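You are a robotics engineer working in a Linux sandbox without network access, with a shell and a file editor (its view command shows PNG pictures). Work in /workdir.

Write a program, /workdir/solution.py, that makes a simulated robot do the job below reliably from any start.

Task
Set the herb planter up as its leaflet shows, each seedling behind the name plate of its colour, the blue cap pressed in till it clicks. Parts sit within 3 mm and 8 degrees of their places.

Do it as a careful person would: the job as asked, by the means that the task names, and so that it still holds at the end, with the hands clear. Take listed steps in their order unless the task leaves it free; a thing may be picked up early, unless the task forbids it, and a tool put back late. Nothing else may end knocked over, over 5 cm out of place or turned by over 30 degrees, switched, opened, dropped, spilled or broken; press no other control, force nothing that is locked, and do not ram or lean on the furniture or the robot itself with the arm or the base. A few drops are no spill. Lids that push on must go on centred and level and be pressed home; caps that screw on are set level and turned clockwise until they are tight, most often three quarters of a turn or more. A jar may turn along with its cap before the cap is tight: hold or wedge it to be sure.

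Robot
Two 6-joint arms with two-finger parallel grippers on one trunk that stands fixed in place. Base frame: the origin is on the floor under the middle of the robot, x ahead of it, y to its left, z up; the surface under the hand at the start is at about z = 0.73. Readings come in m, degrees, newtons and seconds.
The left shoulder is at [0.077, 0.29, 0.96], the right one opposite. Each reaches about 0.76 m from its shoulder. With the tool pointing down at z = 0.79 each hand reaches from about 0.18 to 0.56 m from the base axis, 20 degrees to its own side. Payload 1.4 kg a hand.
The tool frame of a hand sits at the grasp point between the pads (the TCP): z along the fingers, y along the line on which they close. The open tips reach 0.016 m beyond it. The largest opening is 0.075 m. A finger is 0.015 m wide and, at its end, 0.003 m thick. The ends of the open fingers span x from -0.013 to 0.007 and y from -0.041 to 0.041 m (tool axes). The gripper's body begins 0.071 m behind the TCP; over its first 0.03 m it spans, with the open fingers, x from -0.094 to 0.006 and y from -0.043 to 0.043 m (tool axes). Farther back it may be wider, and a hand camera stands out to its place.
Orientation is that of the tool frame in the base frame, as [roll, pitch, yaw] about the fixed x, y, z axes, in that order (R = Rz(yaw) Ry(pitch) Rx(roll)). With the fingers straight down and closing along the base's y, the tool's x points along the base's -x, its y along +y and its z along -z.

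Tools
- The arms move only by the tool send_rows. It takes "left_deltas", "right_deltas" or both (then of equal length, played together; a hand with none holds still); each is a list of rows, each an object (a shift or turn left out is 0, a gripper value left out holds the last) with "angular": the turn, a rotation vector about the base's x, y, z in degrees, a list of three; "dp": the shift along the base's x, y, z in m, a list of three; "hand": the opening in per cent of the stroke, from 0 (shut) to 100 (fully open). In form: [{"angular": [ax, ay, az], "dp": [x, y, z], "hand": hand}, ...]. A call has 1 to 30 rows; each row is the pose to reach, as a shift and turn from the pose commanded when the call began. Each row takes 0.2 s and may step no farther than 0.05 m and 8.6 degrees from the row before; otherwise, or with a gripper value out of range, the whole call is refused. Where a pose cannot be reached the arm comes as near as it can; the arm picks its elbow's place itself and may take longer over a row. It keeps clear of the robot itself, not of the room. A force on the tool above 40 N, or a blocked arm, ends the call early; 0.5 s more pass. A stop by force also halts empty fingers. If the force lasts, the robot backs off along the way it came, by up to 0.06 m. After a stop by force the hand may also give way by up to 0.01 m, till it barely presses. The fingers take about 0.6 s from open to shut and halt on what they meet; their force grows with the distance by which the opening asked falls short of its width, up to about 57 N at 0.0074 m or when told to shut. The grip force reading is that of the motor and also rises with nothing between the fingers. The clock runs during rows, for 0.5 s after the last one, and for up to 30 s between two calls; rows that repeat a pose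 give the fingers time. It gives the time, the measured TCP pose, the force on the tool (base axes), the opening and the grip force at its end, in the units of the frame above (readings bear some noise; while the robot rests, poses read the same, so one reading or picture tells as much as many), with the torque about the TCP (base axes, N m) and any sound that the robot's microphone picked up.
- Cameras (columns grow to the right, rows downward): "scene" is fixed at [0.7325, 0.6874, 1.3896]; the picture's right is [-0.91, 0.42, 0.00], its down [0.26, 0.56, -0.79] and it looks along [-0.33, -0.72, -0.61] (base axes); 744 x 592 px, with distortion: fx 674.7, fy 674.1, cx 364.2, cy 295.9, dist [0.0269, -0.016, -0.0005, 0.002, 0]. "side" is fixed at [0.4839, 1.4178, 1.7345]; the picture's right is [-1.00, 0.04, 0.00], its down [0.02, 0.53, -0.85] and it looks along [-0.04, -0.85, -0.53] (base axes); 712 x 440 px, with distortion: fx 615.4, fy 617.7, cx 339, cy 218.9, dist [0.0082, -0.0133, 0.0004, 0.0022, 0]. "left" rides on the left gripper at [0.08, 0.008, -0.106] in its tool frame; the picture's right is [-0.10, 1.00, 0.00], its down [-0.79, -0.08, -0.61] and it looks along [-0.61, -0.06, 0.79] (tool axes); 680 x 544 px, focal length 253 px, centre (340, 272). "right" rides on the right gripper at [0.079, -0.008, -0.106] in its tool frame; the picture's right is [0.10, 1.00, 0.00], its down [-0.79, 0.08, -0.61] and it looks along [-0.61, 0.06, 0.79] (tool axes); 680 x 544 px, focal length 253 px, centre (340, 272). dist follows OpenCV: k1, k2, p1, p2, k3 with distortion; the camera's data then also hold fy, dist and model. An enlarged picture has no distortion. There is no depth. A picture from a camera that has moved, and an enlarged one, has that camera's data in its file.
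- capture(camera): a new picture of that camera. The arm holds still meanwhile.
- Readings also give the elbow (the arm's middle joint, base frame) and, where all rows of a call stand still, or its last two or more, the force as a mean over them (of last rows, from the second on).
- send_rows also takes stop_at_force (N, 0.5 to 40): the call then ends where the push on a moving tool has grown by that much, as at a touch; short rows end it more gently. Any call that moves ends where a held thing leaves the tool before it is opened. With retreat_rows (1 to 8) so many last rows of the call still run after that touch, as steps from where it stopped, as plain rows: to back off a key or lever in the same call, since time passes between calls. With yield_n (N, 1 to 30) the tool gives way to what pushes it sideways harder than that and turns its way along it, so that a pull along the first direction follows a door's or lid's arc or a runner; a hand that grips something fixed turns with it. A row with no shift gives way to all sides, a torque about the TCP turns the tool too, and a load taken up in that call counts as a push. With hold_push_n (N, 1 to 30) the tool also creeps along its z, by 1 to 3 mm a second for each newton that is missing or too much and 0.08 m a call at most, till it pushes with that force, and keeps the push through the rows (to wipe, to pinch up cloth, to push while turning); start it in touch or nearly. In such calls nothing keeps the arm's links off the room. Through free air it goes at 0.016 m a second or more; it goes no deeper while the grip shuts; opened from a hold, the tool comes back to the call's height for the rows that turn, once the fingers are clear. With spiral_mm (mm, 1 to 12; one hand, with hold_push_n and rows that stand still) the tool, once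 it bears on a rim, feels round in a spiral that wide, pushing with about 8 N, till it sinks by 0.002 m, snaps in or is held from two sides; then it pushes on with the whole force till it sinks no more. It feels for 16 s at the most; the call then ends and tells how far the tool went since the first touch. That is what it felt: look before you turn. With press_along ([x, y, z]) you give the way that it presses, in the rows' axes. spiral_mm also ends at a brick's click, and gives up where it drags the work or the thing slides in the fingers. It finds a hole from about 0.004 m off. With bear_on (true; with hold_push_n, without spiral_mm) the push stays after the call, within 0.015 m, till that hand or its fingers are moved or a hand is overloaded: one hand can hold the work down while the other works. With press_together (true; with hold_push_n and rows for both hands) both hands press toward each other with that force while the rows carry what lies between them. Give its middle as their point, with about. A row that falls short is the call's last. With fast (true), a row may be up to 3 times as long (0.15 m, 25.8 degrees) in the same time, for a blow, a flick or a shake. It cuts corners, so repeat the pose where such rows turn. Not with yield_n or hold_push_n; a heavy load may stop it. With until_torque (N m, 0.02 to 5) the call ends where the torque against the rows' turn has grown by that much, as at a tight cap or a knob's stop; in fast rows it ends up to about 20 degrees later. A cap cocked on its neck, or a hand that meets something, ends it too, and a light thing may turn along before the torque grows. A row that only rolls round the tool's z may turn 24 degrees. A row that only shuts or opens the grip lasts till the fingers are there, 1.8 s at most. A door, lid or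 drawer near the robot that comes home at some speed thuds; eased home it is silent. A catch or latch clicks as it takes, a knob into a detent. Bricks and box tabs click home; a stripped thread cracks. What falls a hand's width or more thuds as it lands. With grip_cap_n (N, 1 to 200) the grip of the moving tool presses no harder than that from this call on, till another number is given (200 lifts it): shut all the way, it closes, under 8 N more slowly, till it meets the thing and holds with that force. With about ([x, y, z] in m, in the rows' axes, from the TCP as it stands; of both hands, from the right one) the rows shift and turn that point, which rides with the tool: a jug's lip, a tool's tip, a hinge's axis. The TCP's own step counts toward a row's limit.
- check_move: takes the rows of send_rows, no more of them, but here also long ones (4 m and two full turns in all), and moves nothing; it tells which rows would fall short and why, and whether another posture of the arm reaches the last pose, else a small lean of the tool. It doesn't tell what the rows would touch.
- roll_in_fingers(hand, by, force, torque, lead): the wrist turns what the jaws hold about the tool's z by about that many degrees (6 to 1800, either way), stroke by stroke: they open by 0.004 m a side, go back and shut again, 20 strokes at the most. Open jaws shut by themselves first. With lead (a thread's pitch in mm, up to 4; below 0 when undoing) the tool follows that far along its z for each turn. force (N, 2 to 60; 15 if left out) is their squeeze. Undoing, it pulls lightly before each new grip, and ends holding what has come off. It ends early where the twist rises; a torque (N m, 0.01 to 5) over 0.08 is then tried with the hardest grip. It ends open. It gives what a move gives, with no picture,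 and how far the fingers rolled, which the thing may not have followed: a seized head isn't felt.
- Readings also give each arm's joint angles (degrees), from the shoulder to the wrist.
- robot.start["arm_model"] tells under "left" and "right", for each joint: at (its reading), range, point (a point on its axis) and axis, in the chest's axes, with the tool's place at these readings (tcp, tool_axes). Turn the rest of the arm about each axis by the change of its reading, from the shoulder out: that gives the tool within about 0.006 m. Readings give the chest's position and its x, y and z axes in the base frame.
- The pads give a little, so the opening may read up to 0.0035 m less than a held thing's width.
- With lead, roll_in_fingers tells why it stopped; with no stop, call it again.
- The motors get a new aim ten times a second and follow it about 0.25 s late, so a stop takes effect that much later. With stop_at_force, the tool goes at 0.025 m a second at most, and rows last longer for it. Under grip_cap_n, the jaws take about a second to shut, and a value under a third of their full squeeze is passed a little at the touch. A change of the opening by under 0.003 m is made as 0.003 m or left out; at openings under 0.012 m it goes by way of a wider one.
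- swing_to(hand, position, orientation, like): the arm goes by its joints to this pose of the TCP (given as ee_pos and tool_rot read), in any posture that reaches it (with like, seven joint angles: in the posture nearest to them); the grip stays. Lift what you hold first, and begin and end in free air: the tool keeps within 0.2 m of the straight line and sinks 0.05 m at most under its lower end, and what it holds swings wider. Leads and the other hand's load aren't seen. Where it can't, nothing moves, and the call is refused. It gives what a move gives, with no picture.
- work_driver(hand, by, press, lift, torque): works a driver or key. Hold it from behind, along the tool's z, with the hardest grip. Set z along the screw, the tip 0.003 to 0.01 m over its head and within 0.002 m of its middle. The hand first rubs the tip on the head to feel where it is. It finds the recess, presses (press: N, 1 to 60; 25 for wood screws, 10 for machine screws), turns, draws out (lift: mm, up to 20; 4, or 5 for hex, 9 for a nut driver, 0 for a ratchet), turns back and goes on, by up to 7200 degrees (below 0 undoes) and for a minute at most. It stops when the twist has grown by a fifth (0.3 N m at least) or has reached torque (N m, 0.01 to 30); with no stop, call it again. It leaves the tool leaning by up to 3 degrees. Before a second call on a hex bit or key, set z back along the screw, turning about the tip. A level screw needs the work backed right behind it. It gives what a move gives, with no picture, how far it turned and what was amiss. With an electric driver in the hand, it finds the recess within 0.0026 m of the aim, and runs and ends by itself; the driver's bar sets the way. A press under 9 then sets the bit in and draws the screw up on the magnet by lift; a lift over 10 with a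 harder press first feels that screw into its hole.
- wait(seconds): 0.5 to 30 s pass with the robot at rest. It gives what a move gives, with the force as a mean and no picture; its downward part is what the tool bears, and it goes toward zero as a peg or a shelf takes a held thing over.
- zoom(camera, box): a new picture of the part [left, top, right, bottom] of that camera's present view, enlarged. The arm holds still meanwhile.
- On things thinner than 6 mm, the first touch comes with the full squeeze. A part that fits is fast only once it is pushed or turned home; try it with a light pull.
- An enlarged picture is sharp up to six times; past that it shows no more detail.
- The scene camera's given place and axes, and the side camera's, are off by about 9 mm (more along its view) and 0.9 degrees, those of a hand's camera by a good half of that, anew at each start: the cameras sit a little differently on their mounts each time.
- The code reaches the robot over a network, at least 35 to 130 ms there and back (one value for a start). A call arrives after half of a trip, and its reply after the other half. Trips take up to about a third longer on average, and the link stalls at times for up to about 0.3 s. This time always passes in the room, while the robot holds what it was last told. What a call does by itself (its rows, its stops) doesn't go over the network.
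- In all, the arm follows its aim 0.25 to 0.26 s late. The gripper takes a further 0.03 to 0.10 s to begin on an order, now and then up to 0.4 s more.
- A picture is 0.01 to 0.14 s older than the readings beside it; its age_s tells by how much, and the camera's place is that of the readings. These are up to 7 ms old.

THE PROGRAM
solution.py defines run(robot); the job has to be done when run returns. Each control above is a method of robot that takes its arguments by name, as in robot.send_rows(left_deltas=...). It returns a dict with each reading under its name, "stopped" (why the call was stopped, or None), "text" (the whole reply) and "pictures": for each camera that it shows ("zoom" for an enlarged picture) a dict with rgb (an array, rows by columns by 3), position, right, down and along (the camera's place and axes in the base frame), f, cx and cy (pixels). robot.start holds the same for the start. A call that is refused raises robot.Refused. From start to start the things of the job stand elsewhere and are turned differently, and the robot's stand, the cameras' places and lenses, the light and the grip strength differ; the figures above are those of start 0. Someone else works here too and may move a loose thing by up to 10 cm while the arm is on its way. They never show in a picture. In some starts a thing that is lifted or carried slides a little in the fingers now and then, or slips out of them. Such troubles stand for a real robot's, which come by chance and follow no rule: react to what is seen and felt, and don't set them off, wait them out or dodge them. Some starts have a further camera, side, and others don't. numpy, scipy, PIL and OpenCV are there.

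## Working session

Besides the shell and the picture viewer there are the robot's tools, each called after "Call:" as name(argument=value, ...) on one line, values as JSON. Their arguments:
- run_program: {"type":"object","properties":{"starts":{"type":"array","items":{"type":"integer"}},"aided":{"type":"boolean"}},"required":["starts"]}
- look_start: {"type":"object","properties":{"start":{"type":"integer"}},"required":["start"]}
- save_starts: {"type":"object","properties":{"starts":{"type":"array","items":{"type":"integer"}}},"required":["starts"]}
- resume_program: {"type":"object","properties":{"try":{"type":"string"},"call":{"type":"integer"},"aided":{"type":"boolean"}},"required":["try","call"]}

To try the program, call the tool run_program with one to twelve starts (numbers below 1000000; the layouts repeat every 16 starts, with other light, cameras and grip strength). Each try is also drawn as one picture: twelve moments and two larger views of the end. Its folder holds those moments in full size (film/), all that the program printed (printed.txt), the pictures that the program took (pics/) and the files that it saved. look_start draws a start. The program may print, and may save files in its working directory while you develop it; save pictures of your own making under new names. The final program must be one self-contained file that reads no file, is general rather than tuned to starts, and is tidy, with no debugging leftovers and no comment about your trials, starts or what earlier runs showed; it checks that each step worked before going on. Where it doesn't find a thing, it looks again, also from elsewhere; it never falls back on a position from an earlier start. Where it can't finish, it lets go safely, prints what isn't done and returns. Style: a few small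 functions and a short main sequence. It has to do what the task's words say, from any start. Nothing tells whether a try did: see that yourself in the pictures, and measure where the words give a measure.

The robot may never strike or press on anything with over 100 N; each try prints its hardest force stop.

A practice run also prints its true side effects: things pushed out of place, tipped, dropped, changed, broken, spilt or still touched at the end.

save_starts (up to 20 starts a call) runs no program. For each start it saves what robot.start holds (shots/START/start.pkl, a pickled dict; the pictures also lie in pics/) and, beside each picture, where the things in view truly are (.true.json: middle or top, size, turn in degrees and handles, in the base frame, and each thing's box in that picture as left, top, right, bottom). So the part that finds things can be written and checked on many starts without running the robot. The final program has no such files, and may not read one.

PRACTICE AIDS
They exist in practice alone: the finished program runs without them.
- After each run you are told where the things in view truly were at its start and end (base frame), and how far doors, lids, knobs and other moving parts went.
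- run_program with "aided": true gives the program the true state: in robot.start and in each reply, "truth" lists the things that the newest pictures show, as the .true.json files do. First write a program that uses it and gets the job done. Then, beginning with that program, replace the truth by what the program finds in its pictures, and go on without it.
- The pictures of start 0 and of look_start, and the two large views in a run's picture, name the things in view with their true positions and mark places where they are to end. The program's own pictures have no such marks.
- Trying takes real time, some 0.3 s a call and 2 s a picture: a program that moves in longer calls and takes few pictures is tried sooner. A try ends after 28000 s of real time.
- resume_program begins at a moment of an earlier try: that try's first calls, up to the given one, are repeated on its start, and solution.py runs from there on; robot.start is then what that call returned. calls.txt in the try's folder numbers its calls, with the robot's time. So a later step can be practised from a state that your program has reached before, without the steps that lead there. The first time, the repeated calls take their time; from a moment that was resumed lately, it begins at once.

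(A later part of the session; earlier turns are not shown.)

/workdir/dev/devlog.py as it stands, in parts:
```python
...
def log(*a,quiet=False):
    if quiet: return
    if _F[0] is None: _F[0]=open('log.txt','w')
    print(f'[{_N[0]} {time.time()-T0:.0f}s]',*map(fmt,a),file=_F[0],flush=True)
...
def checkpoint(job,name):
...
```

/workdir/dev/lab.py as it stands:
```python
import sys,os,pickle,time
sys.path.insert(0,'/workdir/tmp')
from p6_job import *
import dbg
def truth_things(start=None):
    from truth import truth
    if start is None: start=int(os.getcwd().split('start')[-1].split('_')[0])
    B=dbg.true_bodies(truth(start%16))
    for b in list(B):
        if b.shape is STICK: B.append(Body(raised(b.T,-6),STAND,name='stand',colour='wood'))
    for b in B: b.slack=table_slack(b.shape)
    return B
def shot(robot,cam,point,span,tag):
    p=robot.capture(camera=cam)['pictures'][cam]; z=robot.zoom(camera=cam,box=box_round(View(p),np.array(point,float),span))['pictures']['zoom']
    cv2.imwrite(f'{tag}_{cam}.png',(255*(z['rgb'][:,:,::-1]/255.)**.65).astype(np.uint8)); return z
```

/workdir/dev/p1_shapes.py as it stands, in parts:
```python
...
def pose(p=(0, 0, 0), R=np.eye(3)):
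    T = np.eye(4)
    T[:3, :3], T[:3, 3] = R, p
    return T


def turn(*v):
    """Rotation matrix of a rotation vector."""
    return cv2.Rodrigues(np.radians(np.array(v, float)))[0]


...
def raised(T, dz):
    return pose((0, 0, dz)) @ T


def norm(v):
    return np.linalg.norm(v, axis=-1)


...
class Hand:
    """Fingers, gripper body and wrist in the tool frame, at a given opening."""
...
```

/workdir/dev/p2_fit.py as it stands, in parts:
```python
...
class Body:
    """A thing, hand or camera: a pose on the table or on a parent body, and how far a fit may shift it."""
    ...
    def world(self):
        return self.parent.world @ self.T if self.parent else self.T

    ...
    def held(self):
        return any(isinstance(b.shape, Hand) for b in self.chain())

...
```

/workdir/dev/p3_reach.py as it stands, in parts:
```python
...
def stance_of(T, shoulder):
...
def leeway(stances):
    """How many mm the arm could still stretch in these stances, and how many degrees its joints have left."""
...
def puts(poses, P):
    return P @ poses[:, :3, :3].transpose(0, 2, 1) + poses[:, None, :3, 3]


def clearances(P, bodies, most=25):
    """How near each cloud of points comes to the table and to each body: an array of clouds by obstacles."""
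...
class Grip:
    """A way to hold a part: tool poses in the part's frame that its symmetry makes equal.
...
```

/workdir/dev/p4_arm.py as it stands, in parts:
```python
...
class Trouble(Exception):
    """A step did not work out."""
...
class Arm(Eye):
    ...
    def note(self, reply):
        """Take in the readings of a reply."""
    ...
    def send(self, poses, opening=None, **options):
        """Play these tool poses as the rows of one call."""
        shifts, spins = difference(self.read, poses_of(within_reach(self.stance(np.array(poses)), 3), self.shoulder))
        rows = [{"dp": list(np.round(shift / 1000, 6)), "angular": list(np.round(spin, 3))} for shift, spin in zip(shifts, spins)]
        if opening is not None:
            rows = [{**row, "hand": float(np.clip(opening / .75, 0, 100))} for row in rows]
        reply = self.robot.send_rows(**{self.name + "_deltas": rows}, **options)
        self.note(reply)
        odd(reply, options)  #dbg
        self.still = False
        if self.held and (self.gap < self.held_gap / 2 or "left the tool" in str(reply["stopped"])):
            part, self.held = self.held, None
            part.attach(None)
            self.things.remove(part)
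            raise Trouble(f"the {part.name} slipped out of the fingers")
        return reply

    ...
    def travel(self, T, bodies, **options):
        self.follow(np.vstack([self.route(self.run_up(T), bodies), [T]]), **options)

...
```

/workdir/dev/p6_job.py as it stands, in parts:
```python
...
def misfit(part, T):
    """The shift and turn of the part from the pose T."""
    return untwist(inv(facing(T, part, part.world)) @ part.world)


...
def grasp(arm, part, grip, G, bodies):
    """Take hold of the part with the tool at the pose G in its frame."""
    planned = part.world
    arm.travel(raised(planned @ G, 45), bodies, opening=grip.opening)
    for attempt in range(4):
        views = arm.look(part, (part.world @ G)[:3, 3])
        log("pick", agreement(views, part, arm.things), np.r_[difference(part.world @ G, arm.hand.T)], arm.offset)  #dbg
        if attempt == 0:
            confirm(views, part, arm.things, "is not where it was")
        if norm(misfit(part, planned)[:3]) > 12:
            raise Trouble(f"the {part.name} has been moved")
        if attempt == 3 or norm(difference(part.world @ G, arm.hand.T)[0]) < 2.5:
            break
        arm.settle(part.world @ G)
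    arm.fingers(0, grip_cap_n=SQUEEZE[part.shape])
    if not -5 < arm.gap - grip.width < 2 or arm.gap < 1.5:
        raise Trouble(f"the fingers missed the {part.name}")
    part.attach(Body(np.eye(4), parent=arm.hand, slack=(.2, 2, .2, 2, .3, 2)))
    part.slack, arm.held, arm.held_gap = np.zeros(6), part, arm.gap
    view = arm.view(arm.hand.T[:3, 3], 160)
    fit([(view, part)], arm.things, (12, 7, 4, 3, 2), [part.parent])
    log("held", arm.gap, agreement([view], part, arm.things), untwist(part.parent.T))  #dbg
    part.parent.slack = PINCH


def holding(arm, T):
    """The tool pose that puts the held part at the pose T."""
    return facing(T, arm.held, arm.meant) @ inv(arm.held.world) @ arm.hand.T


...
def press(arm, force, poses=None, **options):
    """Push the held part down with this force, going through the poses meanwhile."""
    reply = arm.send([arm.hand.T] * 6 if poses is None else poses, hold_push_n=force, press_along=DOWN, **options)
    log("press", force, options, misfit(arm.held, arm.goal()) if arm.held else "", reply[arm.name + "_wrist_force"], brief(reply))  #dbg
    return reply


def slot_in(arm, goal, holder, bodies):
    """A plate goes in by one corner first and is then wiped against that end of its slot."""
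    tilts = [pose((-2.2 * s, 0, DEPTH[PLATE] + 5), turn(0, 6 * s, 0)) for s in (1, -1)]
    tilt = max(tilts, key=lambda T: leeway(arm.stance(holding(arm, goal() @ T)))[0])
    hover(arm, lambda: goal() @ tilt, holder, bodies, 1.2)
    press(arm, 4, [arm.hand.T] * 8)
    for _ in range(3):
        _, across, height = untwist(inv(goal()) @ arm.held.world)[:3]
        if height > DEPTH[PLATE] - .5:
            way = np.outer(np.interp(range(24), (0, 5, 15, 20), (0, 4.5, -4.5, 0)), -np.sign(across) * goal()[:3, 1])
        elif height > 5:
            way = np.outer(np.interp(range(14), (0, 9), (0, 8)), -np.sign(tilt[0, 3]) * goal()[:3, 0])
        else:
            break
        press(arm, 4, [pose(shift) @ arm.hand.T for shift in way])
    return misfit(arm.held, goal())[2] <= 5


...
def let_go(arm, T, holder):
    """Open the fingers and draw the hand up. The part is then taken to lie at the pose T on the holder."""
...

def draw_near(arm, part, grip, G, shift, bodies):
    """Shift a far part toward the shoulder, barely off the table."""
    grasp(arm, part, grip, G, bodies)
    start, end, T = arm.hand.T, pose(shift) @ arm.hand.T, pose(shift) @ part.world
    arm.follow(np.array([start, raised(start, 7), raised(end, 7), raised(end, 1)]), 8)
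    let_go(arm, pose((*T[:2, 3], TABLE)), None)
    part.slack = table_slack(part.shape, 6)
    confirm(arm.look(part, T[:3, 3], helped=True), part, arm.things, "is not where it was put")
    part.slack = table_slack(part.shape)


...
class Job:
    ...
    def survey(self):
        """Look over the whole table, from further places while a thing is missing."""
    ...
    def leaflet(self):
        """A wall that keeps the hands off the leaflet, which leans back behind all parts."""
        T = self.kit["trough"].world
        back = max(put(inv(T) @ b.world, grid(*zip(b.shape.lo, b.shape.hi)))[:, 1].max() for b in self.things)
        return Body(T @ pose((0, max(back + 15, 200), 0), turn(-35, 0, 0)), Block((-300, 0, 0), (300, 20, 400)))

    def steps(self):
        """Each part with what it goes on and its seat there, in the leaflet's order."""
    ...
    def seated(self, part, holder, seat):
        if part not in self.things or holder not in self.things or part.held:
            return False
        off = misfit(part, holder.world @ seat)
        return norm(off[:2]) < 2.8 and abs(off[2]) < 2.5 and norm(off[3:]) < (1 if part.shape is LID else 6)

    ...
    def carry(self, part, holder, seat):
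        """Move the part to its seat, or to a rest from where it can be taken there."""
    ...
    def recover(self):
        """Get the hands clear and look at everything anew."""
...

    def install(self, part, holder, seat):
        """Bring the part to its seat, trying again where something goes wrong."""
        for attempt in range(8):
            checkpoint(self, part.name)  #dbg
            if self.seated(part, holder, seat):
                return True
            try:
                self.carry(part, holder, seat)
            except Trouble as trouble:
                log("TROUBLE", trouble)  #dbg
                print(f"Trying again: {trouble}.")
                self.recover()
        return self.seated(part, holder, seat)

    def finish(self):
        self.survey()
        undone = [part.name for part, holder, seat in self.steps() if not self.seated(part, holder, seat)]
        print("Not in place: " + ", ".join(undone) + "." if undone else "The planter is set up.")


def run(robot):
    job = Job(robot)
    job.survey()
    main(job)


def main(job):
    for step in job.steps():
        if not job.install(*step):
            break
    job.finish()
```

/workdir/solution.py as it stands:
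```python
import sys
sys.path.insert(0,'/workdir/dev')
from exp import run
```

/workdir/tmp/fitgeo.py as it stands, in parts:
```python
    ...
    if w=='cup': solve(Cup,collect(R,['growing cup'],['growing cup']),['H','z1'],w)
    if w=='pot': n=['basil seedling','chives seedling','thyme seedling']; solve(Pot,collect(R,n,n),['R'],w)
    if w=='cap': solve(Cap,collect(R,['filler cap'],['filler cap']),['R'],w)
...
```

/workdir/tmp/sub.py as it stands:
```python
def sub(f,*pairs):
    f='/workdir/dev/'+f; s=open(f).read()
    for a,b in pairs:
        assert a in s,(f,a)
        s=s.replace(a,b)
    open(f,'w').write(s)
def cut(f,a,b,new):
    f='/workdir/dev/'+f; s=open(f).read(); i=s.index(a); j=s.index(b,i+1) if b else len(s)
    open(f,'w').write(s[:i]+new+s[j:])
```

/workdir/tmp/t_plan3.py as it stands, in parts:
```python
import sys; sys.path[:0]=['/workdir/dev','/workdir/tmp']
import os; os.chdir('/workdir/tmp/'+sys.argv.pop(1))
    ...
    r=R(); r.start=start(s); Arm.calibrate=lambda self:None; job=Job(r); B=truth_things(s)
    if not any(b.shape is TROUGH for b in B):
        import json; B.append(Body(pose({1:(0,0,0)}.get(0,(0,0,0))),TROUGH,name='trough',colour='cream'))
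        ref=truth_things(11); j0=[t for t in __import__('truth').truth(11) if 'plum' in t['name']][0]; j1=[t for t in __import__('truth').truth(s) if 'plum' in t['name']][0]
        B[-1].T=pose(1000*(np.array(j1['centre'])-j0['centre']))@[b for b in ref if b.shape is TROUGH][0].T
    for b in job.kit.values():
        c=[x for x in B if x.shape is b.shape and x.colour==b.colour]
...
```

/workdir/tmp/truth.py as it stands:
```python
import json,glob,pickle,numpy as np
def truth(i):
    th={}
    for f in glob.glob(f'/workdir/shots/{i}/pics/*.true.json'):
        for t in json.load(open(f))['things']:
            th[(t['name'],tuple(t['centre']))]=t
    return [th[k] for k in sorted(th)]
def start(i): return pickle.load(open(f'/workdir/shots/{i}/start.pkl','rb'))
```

```bash
cd /workdir/tmp; cat > t_n5.py <<'E'
import sys; sys.path[:0]=['/workdir/dev','/workdir/tmp']
import os; os.chdir('/workdir/tmp/a')
from lab import *
from truth import start
class R: pass
s=int(sys.argv[1])
r=R(); r.start=start(s); Arm.calibrate=lambda self:None; job=Job(r); B=truth_things(s)
for b in job.kit.values():
    c=[x for x in B if x.shape is b.shape and x.colour==b.colour]
    if c: B.remove(c[0]); b.T=c[0].T; job.things.append(b)
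job.walls.append(job.leaflet())
for b in job.things: print(b.name,b.T[:3,3])
part=job.kit['chives seedling']
job.things.remove(job.kit['basil seedling'])
arm=job.arms[1]
out=np.r_[part.world[:2,3]-arm.shoulder[:2],0]; print(norm(out))
T=pose(part.world[:3,3],turn(0,0,np.degrees(np.arctan2(out[1],out[0]))))
bodies=[b for b in job.bodies() if b is not part]+[Body(T,part.shape,name='self')]
print([b.name for b in bodies])
for low in (39,43,46,48):
  for depth in (1,-2,-4):
    for lean in (64,66,68,70,72):
        g=Grip(0,low,[0],lean,depth,32); P=T@g.poses; st=stance_of(P,arm.shoulder)
        h=Hand(g.opening)
        cb=clearances(puts(P,h.bulk),bodies)[0]; cf=clearances(np.hstack([puts(raised(P,dz),h.fingers) for dz in (0,14,30)]),bodies)[0]
        print(low,depth,lean,'stretch',leeway(st)[0],leeway(st+(0,-2,50,0,0,0))[0],'j',leeway(st)[1],'bulk',cb.min().round(1),cb.argmin(),'fing',cf.min().round(1),cf.argmin())
E
OMP_NUM_THREADS=1 python3 t_n5.py 5
```

```text
Traceback (most recent call last):
  File "/workdir/tmp/t_n5.py", line 11, in <module>
    job.walls.append(job.leaflet())
                     ~~~~~~~~~~~^^
  File "/workdir/dev/p6_job.py", line 209, in leaflet
    back = max(put(inv(T) @ b.world, grid(*zip(b.shape.lo, b.shape.hi)))[:, 1].max() for b in self.things)
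  File "/workdir/dev/p6_job.py", line 209, in <genexpr>
    back = max(put(inv(T) @ b.world, grid(*zip(b.shape.lo, b.shape.hi)))[:, 1].max() for b in self.things)
                   ~~~^^^
  File "/workdir/dev/p1_shapes.py", line 37, in inv
    return pose(-T[:3, :3].T @ T[:3, 3], T[:3, :3].T)
                 ~^^^^^^^^
TypeError: 'NoneType' object is not subscriptable
```

```bash
cd /workdir/tmp; python3 - <<'E'
s=open('t_n5.py').read()
s=s.replace("for b in job.kit.values():","""if not any(b.shape is TROUGH for b in B):
    B.append(Body(np.eye(4),TROUGH,name='trough',colour='cream'))
    ref=truth_things(11); j0=[t for t in __import__('truth').truth(11) if 'plum' in t['name']][0]; j1=[t for t in __import__('truth').truth(s) if 'plum' in t['name']][0]
    B[-1].T=pose(1000*(np.array(j1['centre'])-j0['centre']))@[b for b in ref if b.shape is TROUGH][0].T
for b in job.kit.values():""",1)
open('t_n5.py','w').write(s)
E
OMP_NUM_THREADS=1 python3 t_n5.py 5
```

```text
trough [565.9 -57.1 730. ]
lid [488. 140. 730.]
rack [ 453. -143.  730.]
cap [ 622. -324.  730.]
dipstick [ 546. -275.  736.]
dipstick block [ 546. -275.  730.]
cup 1 [320.  -2. 730.]
cup 2 [359. 132. 730.]
cup 3 [480. 243. 730.]
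basil seedling [ 702. -198.  730.]
chives seedling [ 786. -102.  730.]
thyme seedling [ 656. -238.  730.]
basil plate [ 509. -192.  736.]
chives plate [396. -93. 736.]
thyme plate [ 453. -143.  736.]
752.5157805654311
['trough', 'lid', 'rack', 'cap', 'dipstick', 'dipstick block', 'cup 1', 'cup 2', 'cup 3', 'thyme seedling', 'basil plate', 'chives plate', 'thyme plate', '', '', 'self']
39 1 64 stretch [-8.4] [-5.6] j [70.] bulk -1.2 1 fing 12.0 16
39 1 66 stretch [-3.7] [-0.2] j [70.] bulk -3.1 1 fing 12.0 16
39 1 68 stretch [0.6] [4.8] j [70.] bulk -4.5 1 fing 12.0 16
39 1 70 stretch [4.5] [9.5] j [70.] bulk -6.3 0 fing 12.0 16
39 1 72 stretch [8.] [13.8] j [70.] bulk -11.8 0 fing 12.0 16
39 -2 64 stretch [-6.1] [-3.4] j [70.] bulk -1.3 1 fing 12.0 16
39 -2 66 stretch [-1.4] [2.1] j [70.] bulk -3.1 1 fing 12.0 16
39 -2 68 stretch [3.] [7.2] j [70.] bulk -4.5 1 fing 12.0 16
39 -2 70 stretch [7.] [12.] j [70.] bulk -6.3 0 fing 12.0 16
39 -2 72 stretch [10.5] [16.3] j [70.] bulk -11.8 0 fing 12.0 16
39 -4 64 stretch [-4.6] [-1.8] j [70.] bulk -1.5 1 fing 12.0 16
39 -4 66 stretch [0.2] [3.7] j [70.] bulk -3.1 1 fing 12.0 16
39 -4 68 stretch [4.6] [8.9] j [70.] bulk -4.5 1 fing 12.0 16
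39 -4 70 stretch [8.6] [13.6] j [70.] bulk -6.3 0 fing 12.0 16
39 -4 72 stretch [12.2] [18.] j [70.] bulk -11.8 0 fing 12.0 16
43 1 64 stretch [-8.2] [-5.8] j [70.] bulk -1.2 1 fing 12.0 16
43 1 66 stretch [-3.4] [-0.3] j [70.] bulk -1.4 1 fing 12.0 16
43 1 68 stretch [1.] [4.8] j [70.] bulk -4.7 1 fing 12.0 16
43 1 70 stretch [4.9] [9.5] j [70.] bulk -3.4 1 fing 12.0 16
43 1 72 stretch [8.5] [13.8] j [70.] bulk -7.8 0 fing 12.0 16
43 -2 64 stretch [-5.9] [-3.5] j [70.] bulk -1.3 1 fing 12.0 16
43 -2 66 stretch [-1.1] [2.] j [70.] bulk -1.6 1 fing 12.0 16
43 -2 68 stretch [3.4] [7.2] j [70.] bulk -4.7 1 fing 12.0 16
43 -2 70 stretch [7.4] [12.] j [70.] bulk -3.4 1 fing 12.0 16
43 -2 72 stretch [11.] [16.4] j [70.] bulk -7.8 0 fing 12.0 16
43 -4 64 stretch [-4.4] [-2.] j [70.] bulk -1.5 1 fing 12.0 16
43 -4 66 stretch [0.5] [3.6] j [70.] bulk -1.1 1 fing 12.0 16
43 -4 68 stretch [5.] [8.8] j [70.] bulk -4.7 1 fing 12.0 16
43 -4 70 stretch [9.] [13.7] j [70.] bulk -3.4 1 fing 12.0 16
43 -4 72 stretch [12.7] [18.1] j [70.] bulk -7.8 0 fing 12.0 16
46 1 64 stretch [-8.] [-5.9] j [70.] bulk -1.2 1 fing 12.0 16
46 1 66 stretch [-3.2] [-0.4] j [70.] bulk -1.4 1 fing 12.0 16
46 1 68 stretch [1.2] [4.7] j [70.] bulk -1.9 1 fing 12.0 16
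46 1 70 stretch [5.2] [9.5] j [70.] bulk -3.6 1 fing 12.0 16
46 1 72 stretch [8.8] [13.9] j [70.] bulk -4.8 0 fing 12.0 16
46 -2 64 stretch [-5.7] [-3.6] j [70.] bulk -1.3 1 fing 12.0 16
46 -2 66 stretch [-0.9] [1.9] j [70.] bulk -1.6 1 fing 12.0 16
46 -2 68 stretch [3.6] [7.2] j [70.] bulk -1.7 1 fing 12.0 16
46 -2 70 stretch [7.7] [12.] j [70.] bulk -3.6 1 fing 12.0 16
46 -2 72 stretch [11.3] [16.5] j [70.] bulk -4.8 0 fing 12.0 16
46 -4 64 stretch [-4.2] [-2.1] j [70.] bulk -1.5 1 fing 12.0 16
46 -4 66 stretch [0.7] [3.5] j [70.] bulk -1.1 1 fing 12.0 16
46 -4 68 stretch [5.2] [8.8] j [70.] bulk -1.7 1 fing 12.0 16
46 -4 70 stretch [9.3] [13.7] j [70.] bulk -3.6 1 fing 12.0 16
46 -4 72 stretch [13.] [18.2] j [70.] bulk -4.8 0 fing 12.0 16
48 1 64 stretch [-7.9] [-6.] j [70.] bulk -1.2 1 fing 12.0 16
48 1 66 stretch [-3.1] [-0.5] j [70.] bulk -1.4 1 fing 12.0 16
48 1 68 stretch [1.4] [4.7] j [70.] bulk -1.6 1 fing 12.0 16
48 1 70 stretch [5.4] [9.5] j [70.] bulk -4.7 1 fing 12.0 16
48 1 72 stretch [9.] [13.9] j [70.] bulk -3.2 1 fing 12.0 16
48 -2 64 stretch [-5.6] [-3.7] j [70.] bulk -1.3 1 fing 12.0 16
48 -2 66 stretch [-0.7] [1.9] j [70.] bulk -1.6 1 fing 12.0 16
48 -2 68 stretch [3.8] [7.1] j [70.] bulk -1.3 1 fing 12.0 16
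48 -2 70 stretch [7.9] [12.] j [70.] bulk -4.7 1 fing 12.0 16
48 -2 72 stretch [11.6] [16.5] j [70.] bulk -3.2 1 fing 12.0 16
48 -4 64 stretch [-4.1] [-2.2] j [70.] bulk -1.5 1 fing 12.0 16
48 -4 66 stretch [0.8] [3.4] j [70.] bulk -1.1 1 fing 12.0 16
48 -4 68 stretch [5.4] [8.7] j [70.] bulk -1.2 1 fing 12.0 16
48 -4 70 stretch [9.5] [13.7] j [70.] bulk -4.7 1 fing 12.0 16
48 -4 72 stretch [13.2] [18.2] j [70.] bulk -3.2 1 fing 12.0 16
```

Call:
look_start(start=5)

```text
clock: 0.0
left_ee_pos: [0.3145, 0.1126, 0.9563]
left_tool_rot: [-179.3, 0.1, 179.4]
left_wrist_force: [-0.7, 0.8, -0.7]
left_wrist_torque: [0.0, 0.01, 0.0]
left_finger_gap: 0.075
left_grasp_force: 0.1
left_joint angles: [32.0, 17.4, 0.0, 89.8, 72.4, 89.5, 31.3]
left_elbow: [0.144, 0.2481, 1.212]
right_ee_pos: [0.2348, -0.4887, 1.0017]
right_tool_rot: [-179.6, -0.1, 179.3]
right_wrist_force: [0.4, -0.4, -0.1]
right_wrist_torque: [0.03, 0.01, 0.01]
right_finger_gap: 0.075
right_grasp_force: 0.0
right_joint angles: [-40.7, 3.7, 0.0, 95.9, 80.3, 90.4, -40.0]
right_elbow: [0.088, -0.324, 1.2231]
chest position: [-0.0001, 0.0001, 0.9602]
chest axes: [[1.0, 0.0, 0.0], [0.0, 1.0, 0.0], [0.0, 0.0, 1.0]]
pictures: runs/023_start5/pics/000_scene.png, runs/023_start5/pics/000_right.png, runs/023_start5/pics/000_left.png, runs/023_start5/pics/000_side.png
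```

View /workdir/runs/023_start5/pics/000_scene.png

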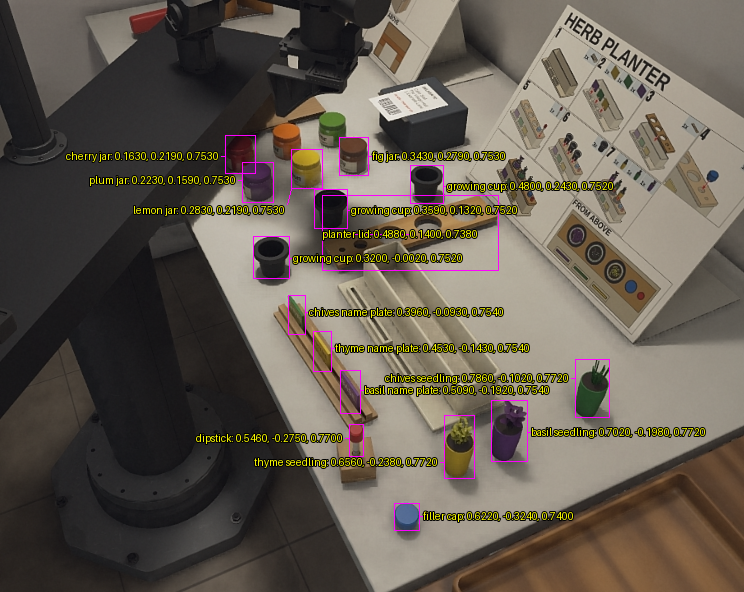

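```bash
cd /workdir; grep -v " find \|--- call\|refind" runs/022_start5/log.txt | cut -c1-220 | tail -30; python3 - <<'E'
import sys; sys.path[:0]=['/workdir/tmp']
from truth import truth
for t in truth(5): print(t['name'],t['centre'],t.get('yaw'))
E
```

```text
[19 335s] register right False 3 7 [-10.8  -5.9   3.1   0.9  -0.3   1.4]
[19 336s] register right True 7 7 [-18.3  -4.2   5.6   0.5   1.    0.3]
[20 340s] hover [-17.2   6.8  12.4   1.1  -0.3  -0.5] 1.02 [ 93. 106.  88.  87.  96.] [ 0.7 -0.4 -0.9 -0.1  1.2  0.8]
[21 347s] hover [ 3.3 -0.5  2.3 -0.5 -0.3  0.4] 1.05 [100. 103.  91.  99.  98.] [ 0.6 -0.3 -0.8 -0.2  0.8  0.5]
[22 353s] hover [ 0.2  0.4  0.1 -0.2 -0.3  0.4] 1.02 [ 78. 106.  57.  72.  92.] [ 0.5 -0.2 -0.6 -0.3  1.   0.1]
[22 357s] press 4 {} [ 1.   0.4  7.7 -0.3 -7.2  1. ] [-2.7, -2.3, 6.0] 
[22 376s] press 5 {'spiral_mm': 4} [ 2.6  0.8  7.5 -0.5 -7.5  0.5] [-7.2, -4.5, 5.8] the right tool went since the first touch: [0.0008, 0.0001, -0.0001]
[22 376s] TROUBLE the basil plate does not go in
[24 402s] hover [-15.2   4.9  15.1   0.4  -0.3  -1.1] 1.02 [100. 103.  81.  94.  89.] [ 0.5 -0.3 -0.6 -0.2  1.   0.5]
[25 409s] hover [ 1.2  0.3 -1.2 -0.1 -0.7  0.4] 1.03 [ 83. 105.  81.  92.  76.] [ 0.3 -0.2 -0.3 -0.2  1.1  0.3]
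[26 416s] hover [ 0.7 -1.2 -0.3 -0.1 -0.5 -0. ] 1.07 [100. 103.  87.  99.  82.] [ 0.5 -0.3 -0.4 -0.1  1.5  0.3]
[27 424s] hover [-0.2  2.5  2.   0.2  0.8 -0.4] 1.06 [ 95. 104.  94.  85.  99.] [ 0.6 -0.4 -0.8 -0.2  0.8  0.6]
[27 429s] press 4 {} [-1.1  2.6 11.9  0.2 -5.5 -0. ] [1.2, 1.9, 6.4] 
[27 447s] press 5 {'spiral_mm': 4} [ 1.5  2.8 11.5  0.5 -4.8 -0.4] [4.4, 5.1, 8.2] the right tool went since the first touch: [0.0006, 0.0006, -0.0003]
[27 447s] TROUBLE the basil plate does not go in
[29 474s] hover [-14.7   5.1  14.9   0.4  -0.4  -0.5] 1.04 [100. 103.  87.  89.  98.] [ 0.5 -0.4 -0.7 -0.1  0.9  0.8]
[30 482s] hover [ 2.  -0.2 -0.6 -0.3 -0.6  0.4] 1.05 [ 97. 103.  78.  93.  77.] [ 0.4 -0.3 -0.5 -0.2  0.9  0.5]
[31 490s] hover [ 0.2 -2.7 -1.2 -0.3 -0.5  0.3] 1.04 [103. 103.  68.  96.  94.] [ 0.5 -0.2 -0.7 -0.1  0.9  0.2]
[32 498s] hover [ 0.5  2.5  1.2 -0.  -0.4 -0.1] 1.05 [ 91. 105.  74.  95. 100.] [ 0.3 -0.2 -0.1 -0.8  1.4  0.3]
[32 505s] press 4 {} [ 0.5  2.9 11.5  0.  -6.8  0.5] [-6.1, -4.4, 4.8] 
[32 529s] press 5 {'spiral_mm': 4} [ 2.4  3.5 11.1  0.2 -6.   0.4] [-7.0, -3.7, 4.8] the right tool went since the first touch: [0.0005, 0.0007, -0.0003]
[32 529s] TROUBLE the basil plate does not go in
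[33 556s] moving (array([-1. , -1.5, -1.6]), array([-0.3,  0.3,  0.4]))
[34 564s] hover [-6.8  0.8 17.7  1.2  2.  -0.7] 0.85 [81. 80. 90.  9. 46.] [-6.4 -0.2 -1.8  0.5 -0.8  1.2]
[35 575s] hover [ 3.5  0.6  5.5 -0.6 -3.9 -0.6] 0.89 [70. 80. 85. 38. 65.] [-5.9 -0.3 -1.7 -0.1  2.5  1.4]
[36 587s] hover [ 2.8  1.3  3.5 -0.3 -1.4 -0.8] 0.91 [66. 82. 78. 43. 73.] [-5.9 -0.5 -0.9 -0.3  2.2  2.1]
[37 597s] hover [ 3.3  2.   3.2  0.4 -0.7 -0. ] 0.91 [71. 81. 74. 38. 63.] [-5.4 -0.5 -0.9 -0.3  1.8  2.1]
[37 602s] press 4 {} [ 1.3  3.2 19.1  0.7 -6.1  0.5] [4.5, 1.0, 7.6] 
[37 620s] press 5 {'spiral_mm': 4} [ 4.5  2.8 18.2  1.5 -4.3  0.5] [3.9, 4.1, 8.4] the right tool went since the first touch: [0.0003, -0.0004, -0.0008]
[37 620s] TROUBLE the basil plate does not go in
basil name plate [0.509, -0.192, 0.754] -41.0
basil seedling [0.702, -0.198, 0.772] -37.0
cherry jar [0.163, 0.219, 0.753] -72.0
chives name plate [0.396, -0.093, 0.754] -41.0
chives seedling [0.786, -0.102, 0.772] -20.0
dipstick [0.546, -0.275, 0.77] -62.0
fig jar [0.343, 0.279, 0.753] -27.0
filler cap [0.622, -0.324, 0.74] -32.0
growing cup [0.32, -0.002, 0.752] -160.0
growing cup [0.359, 0.132, 0.752] 147.0
growing cup [0.48, 0.243, 0.752] -37.0
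lemon jar [0.283, 0.219, 0.753] -45.0
planter lid [0.488, 0.14, 0.738] -136.0
plum jar [0.223, 0.159, 0.753] -63.0
thyme name plate [0.453, -0.143, 0.754] -41.0
thyme seedling [0.656, -0.238, 0.772] -130.0
```

```bash
cd /workdir/tmp; cat > e1.py <<'E'
from sub import *
sub('p4_arm.py',
("""        reply = self.robot.send_rows(**{self.name + "_deltas": rows}, **options)
        self.note(reply)
""","""        try:
            reply = self.robot.send_rows(**{self.name + "_deltas": rows}, **options)
        except self.robot.Refused as refusal:
            raise Trouble(f"a move was refused ({refusal})")
        self.note(reply)
"""))
sub('p6_job.py',
("""    press(arm, 4, [arm.hand.T] * 8)
    if misfit(arm.held, goal())[2] > depth - 4:
        press(arm, 6, spiral_mm=4)
    if arm.held.shape is CAP:
        press(arm, 30)
    return misfit(arm.held, goal())[2] < depth - 4
""","""    replies = [press(arm, 4, [arm.hand.T] * 8)]
    if misfit(arm.held, goal())[2] > depth - 4:
        replies.append(press(arm, 6, spiral_mm=4))
    if arm.held.shape is CAP:
        replies.append(press(arm, 30))
        return any("snap" in reply["text"] or "click" in reply["text"] for reply in replies)
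    return misfit(arm.held, goal())[2] < depth - 4
"""),
("    part.slack, arm.held, arm.held_gap = np.zeros(6), part, arm.gap\n","    part.slack, arm.held, arm.held_gap, arm.source = np.zeros(6), part, arm.gap, planned\n"))
cut('p6_job.py','    def install(',None,'''    def install(self, part, holder, seat):
        """Bring the part to its seat, trying again where something goes wrong. Returns whether it is there."""
        troubled = part not in self.things or holder not in self.things
        for _ in range(9):
            try:
                if troubled:
                    self.recover()
                checkpoint(self, part.name)  #dbg
                if self.seated(part, holder, seat):
                    break
                self.carry(part, holder, seat)
                troubled = False
            except Trouble as trouble:
                log("TROUBLE", trouble)  #dbg
                print(f"Looking again, as {trouble}.")
                troubled = True
        return self.seated(part, holder, seat)

    def finish(self):
        """Put back what a hand still holds, get the hands clear and tell how things stand."""
        try:
            for arm in self.arms:
                if arm.held:
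                    put_back(arm, self.bodies(arm))
            self.survey()
        except Trouble as trouble:
            print(f"No last look, as {trouble}.")
        log("end", *[f"{part.name} {misfit(part, holder.world @ seat)}" for part, holder, seat in self.steps() if part in self.things and holder in self.things])  #dbg
        undone = [part.name for part, holder, seat in self.steps() if not self.seated(part, holder, seat)]
        print("Not seen in place: " + ", ".join(undone) + "." if undone else "The planter is set up.")


def run(robot):
    job = Job(robot)
    main(job)  #dbg
def main(job):  #dbg
    for part, holder, seat in job.steps():
        if not job.install(part, holder, seat):
            break
    job.finish()
''')
sub('p6_job.py',
('''def draw_near(''','''def put_back(arm, bodies):
    """Set the held part down where it was taken from."""
    arm.meant = arm.source
    arm.travel(holding(arm, raised(arm.source, 12)), bodies)
    press(arm, 3, [arm.hand.T] * 12)
    let_go(arm, arm.source, None)


def draw_near('''))
E
python3 e1.py; cat > build.py <<'E'
import re,sys
out=[]
for f in 'p1_shapes p2_fit p3_reach p4_arm p5_find p6_job'.split():
    L=[l for l in open(f'/workdir/dev/{f}.py').read().split('\n') if not l.rstrip().endswith('#dbg') and not re.match(r'from p\d_',l)]
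    out.append('\n'.join(L).strip('\n'))
head=open('/workdir/dev/head.txt').read()
open(sys.argv[1] if len(sys.argv)>1 else '/workdir/solution.py','w').write(head+'\n\n\n'.join(out)+'\n')
E
cat > ../dev/head.txt <<'E'
"""Sets up the herb planter in the leaflet's order: name plates, lid, cap, dipstick, cups and seedlings.

The parts are found by fitting their shapes to the cameras' pictures. The same fits tell where the hands
truly are, so each part is picked and placed by sight, eased into its seat by touch and looked at again.
"""
E
python3 build.py /workdir/tmp/sol_test.py; python3 -c "import ast;ast.parse(open('/workdir/tmp/sol_test.py').read())"; wc -l sol_test.py; grep -n "heard" -r ../runs/022_start13/*.txt | cut -c1-250 | head; grep -n "dbg\|log(" sol_test.py
```

```text
1356 sol_test.py
../runs/022_start13/log.txt:104:[44 495s] press 30 {} [ 0.  -2.9 -6.  -0.1  0.3  0. ] [-2.4, -1.2, 29.3] heard: snap
297:            self.pyramid.append(np.array(edge_maps(np.log(self.soft)) + colour_maps(self.rgb / self.white)))
```

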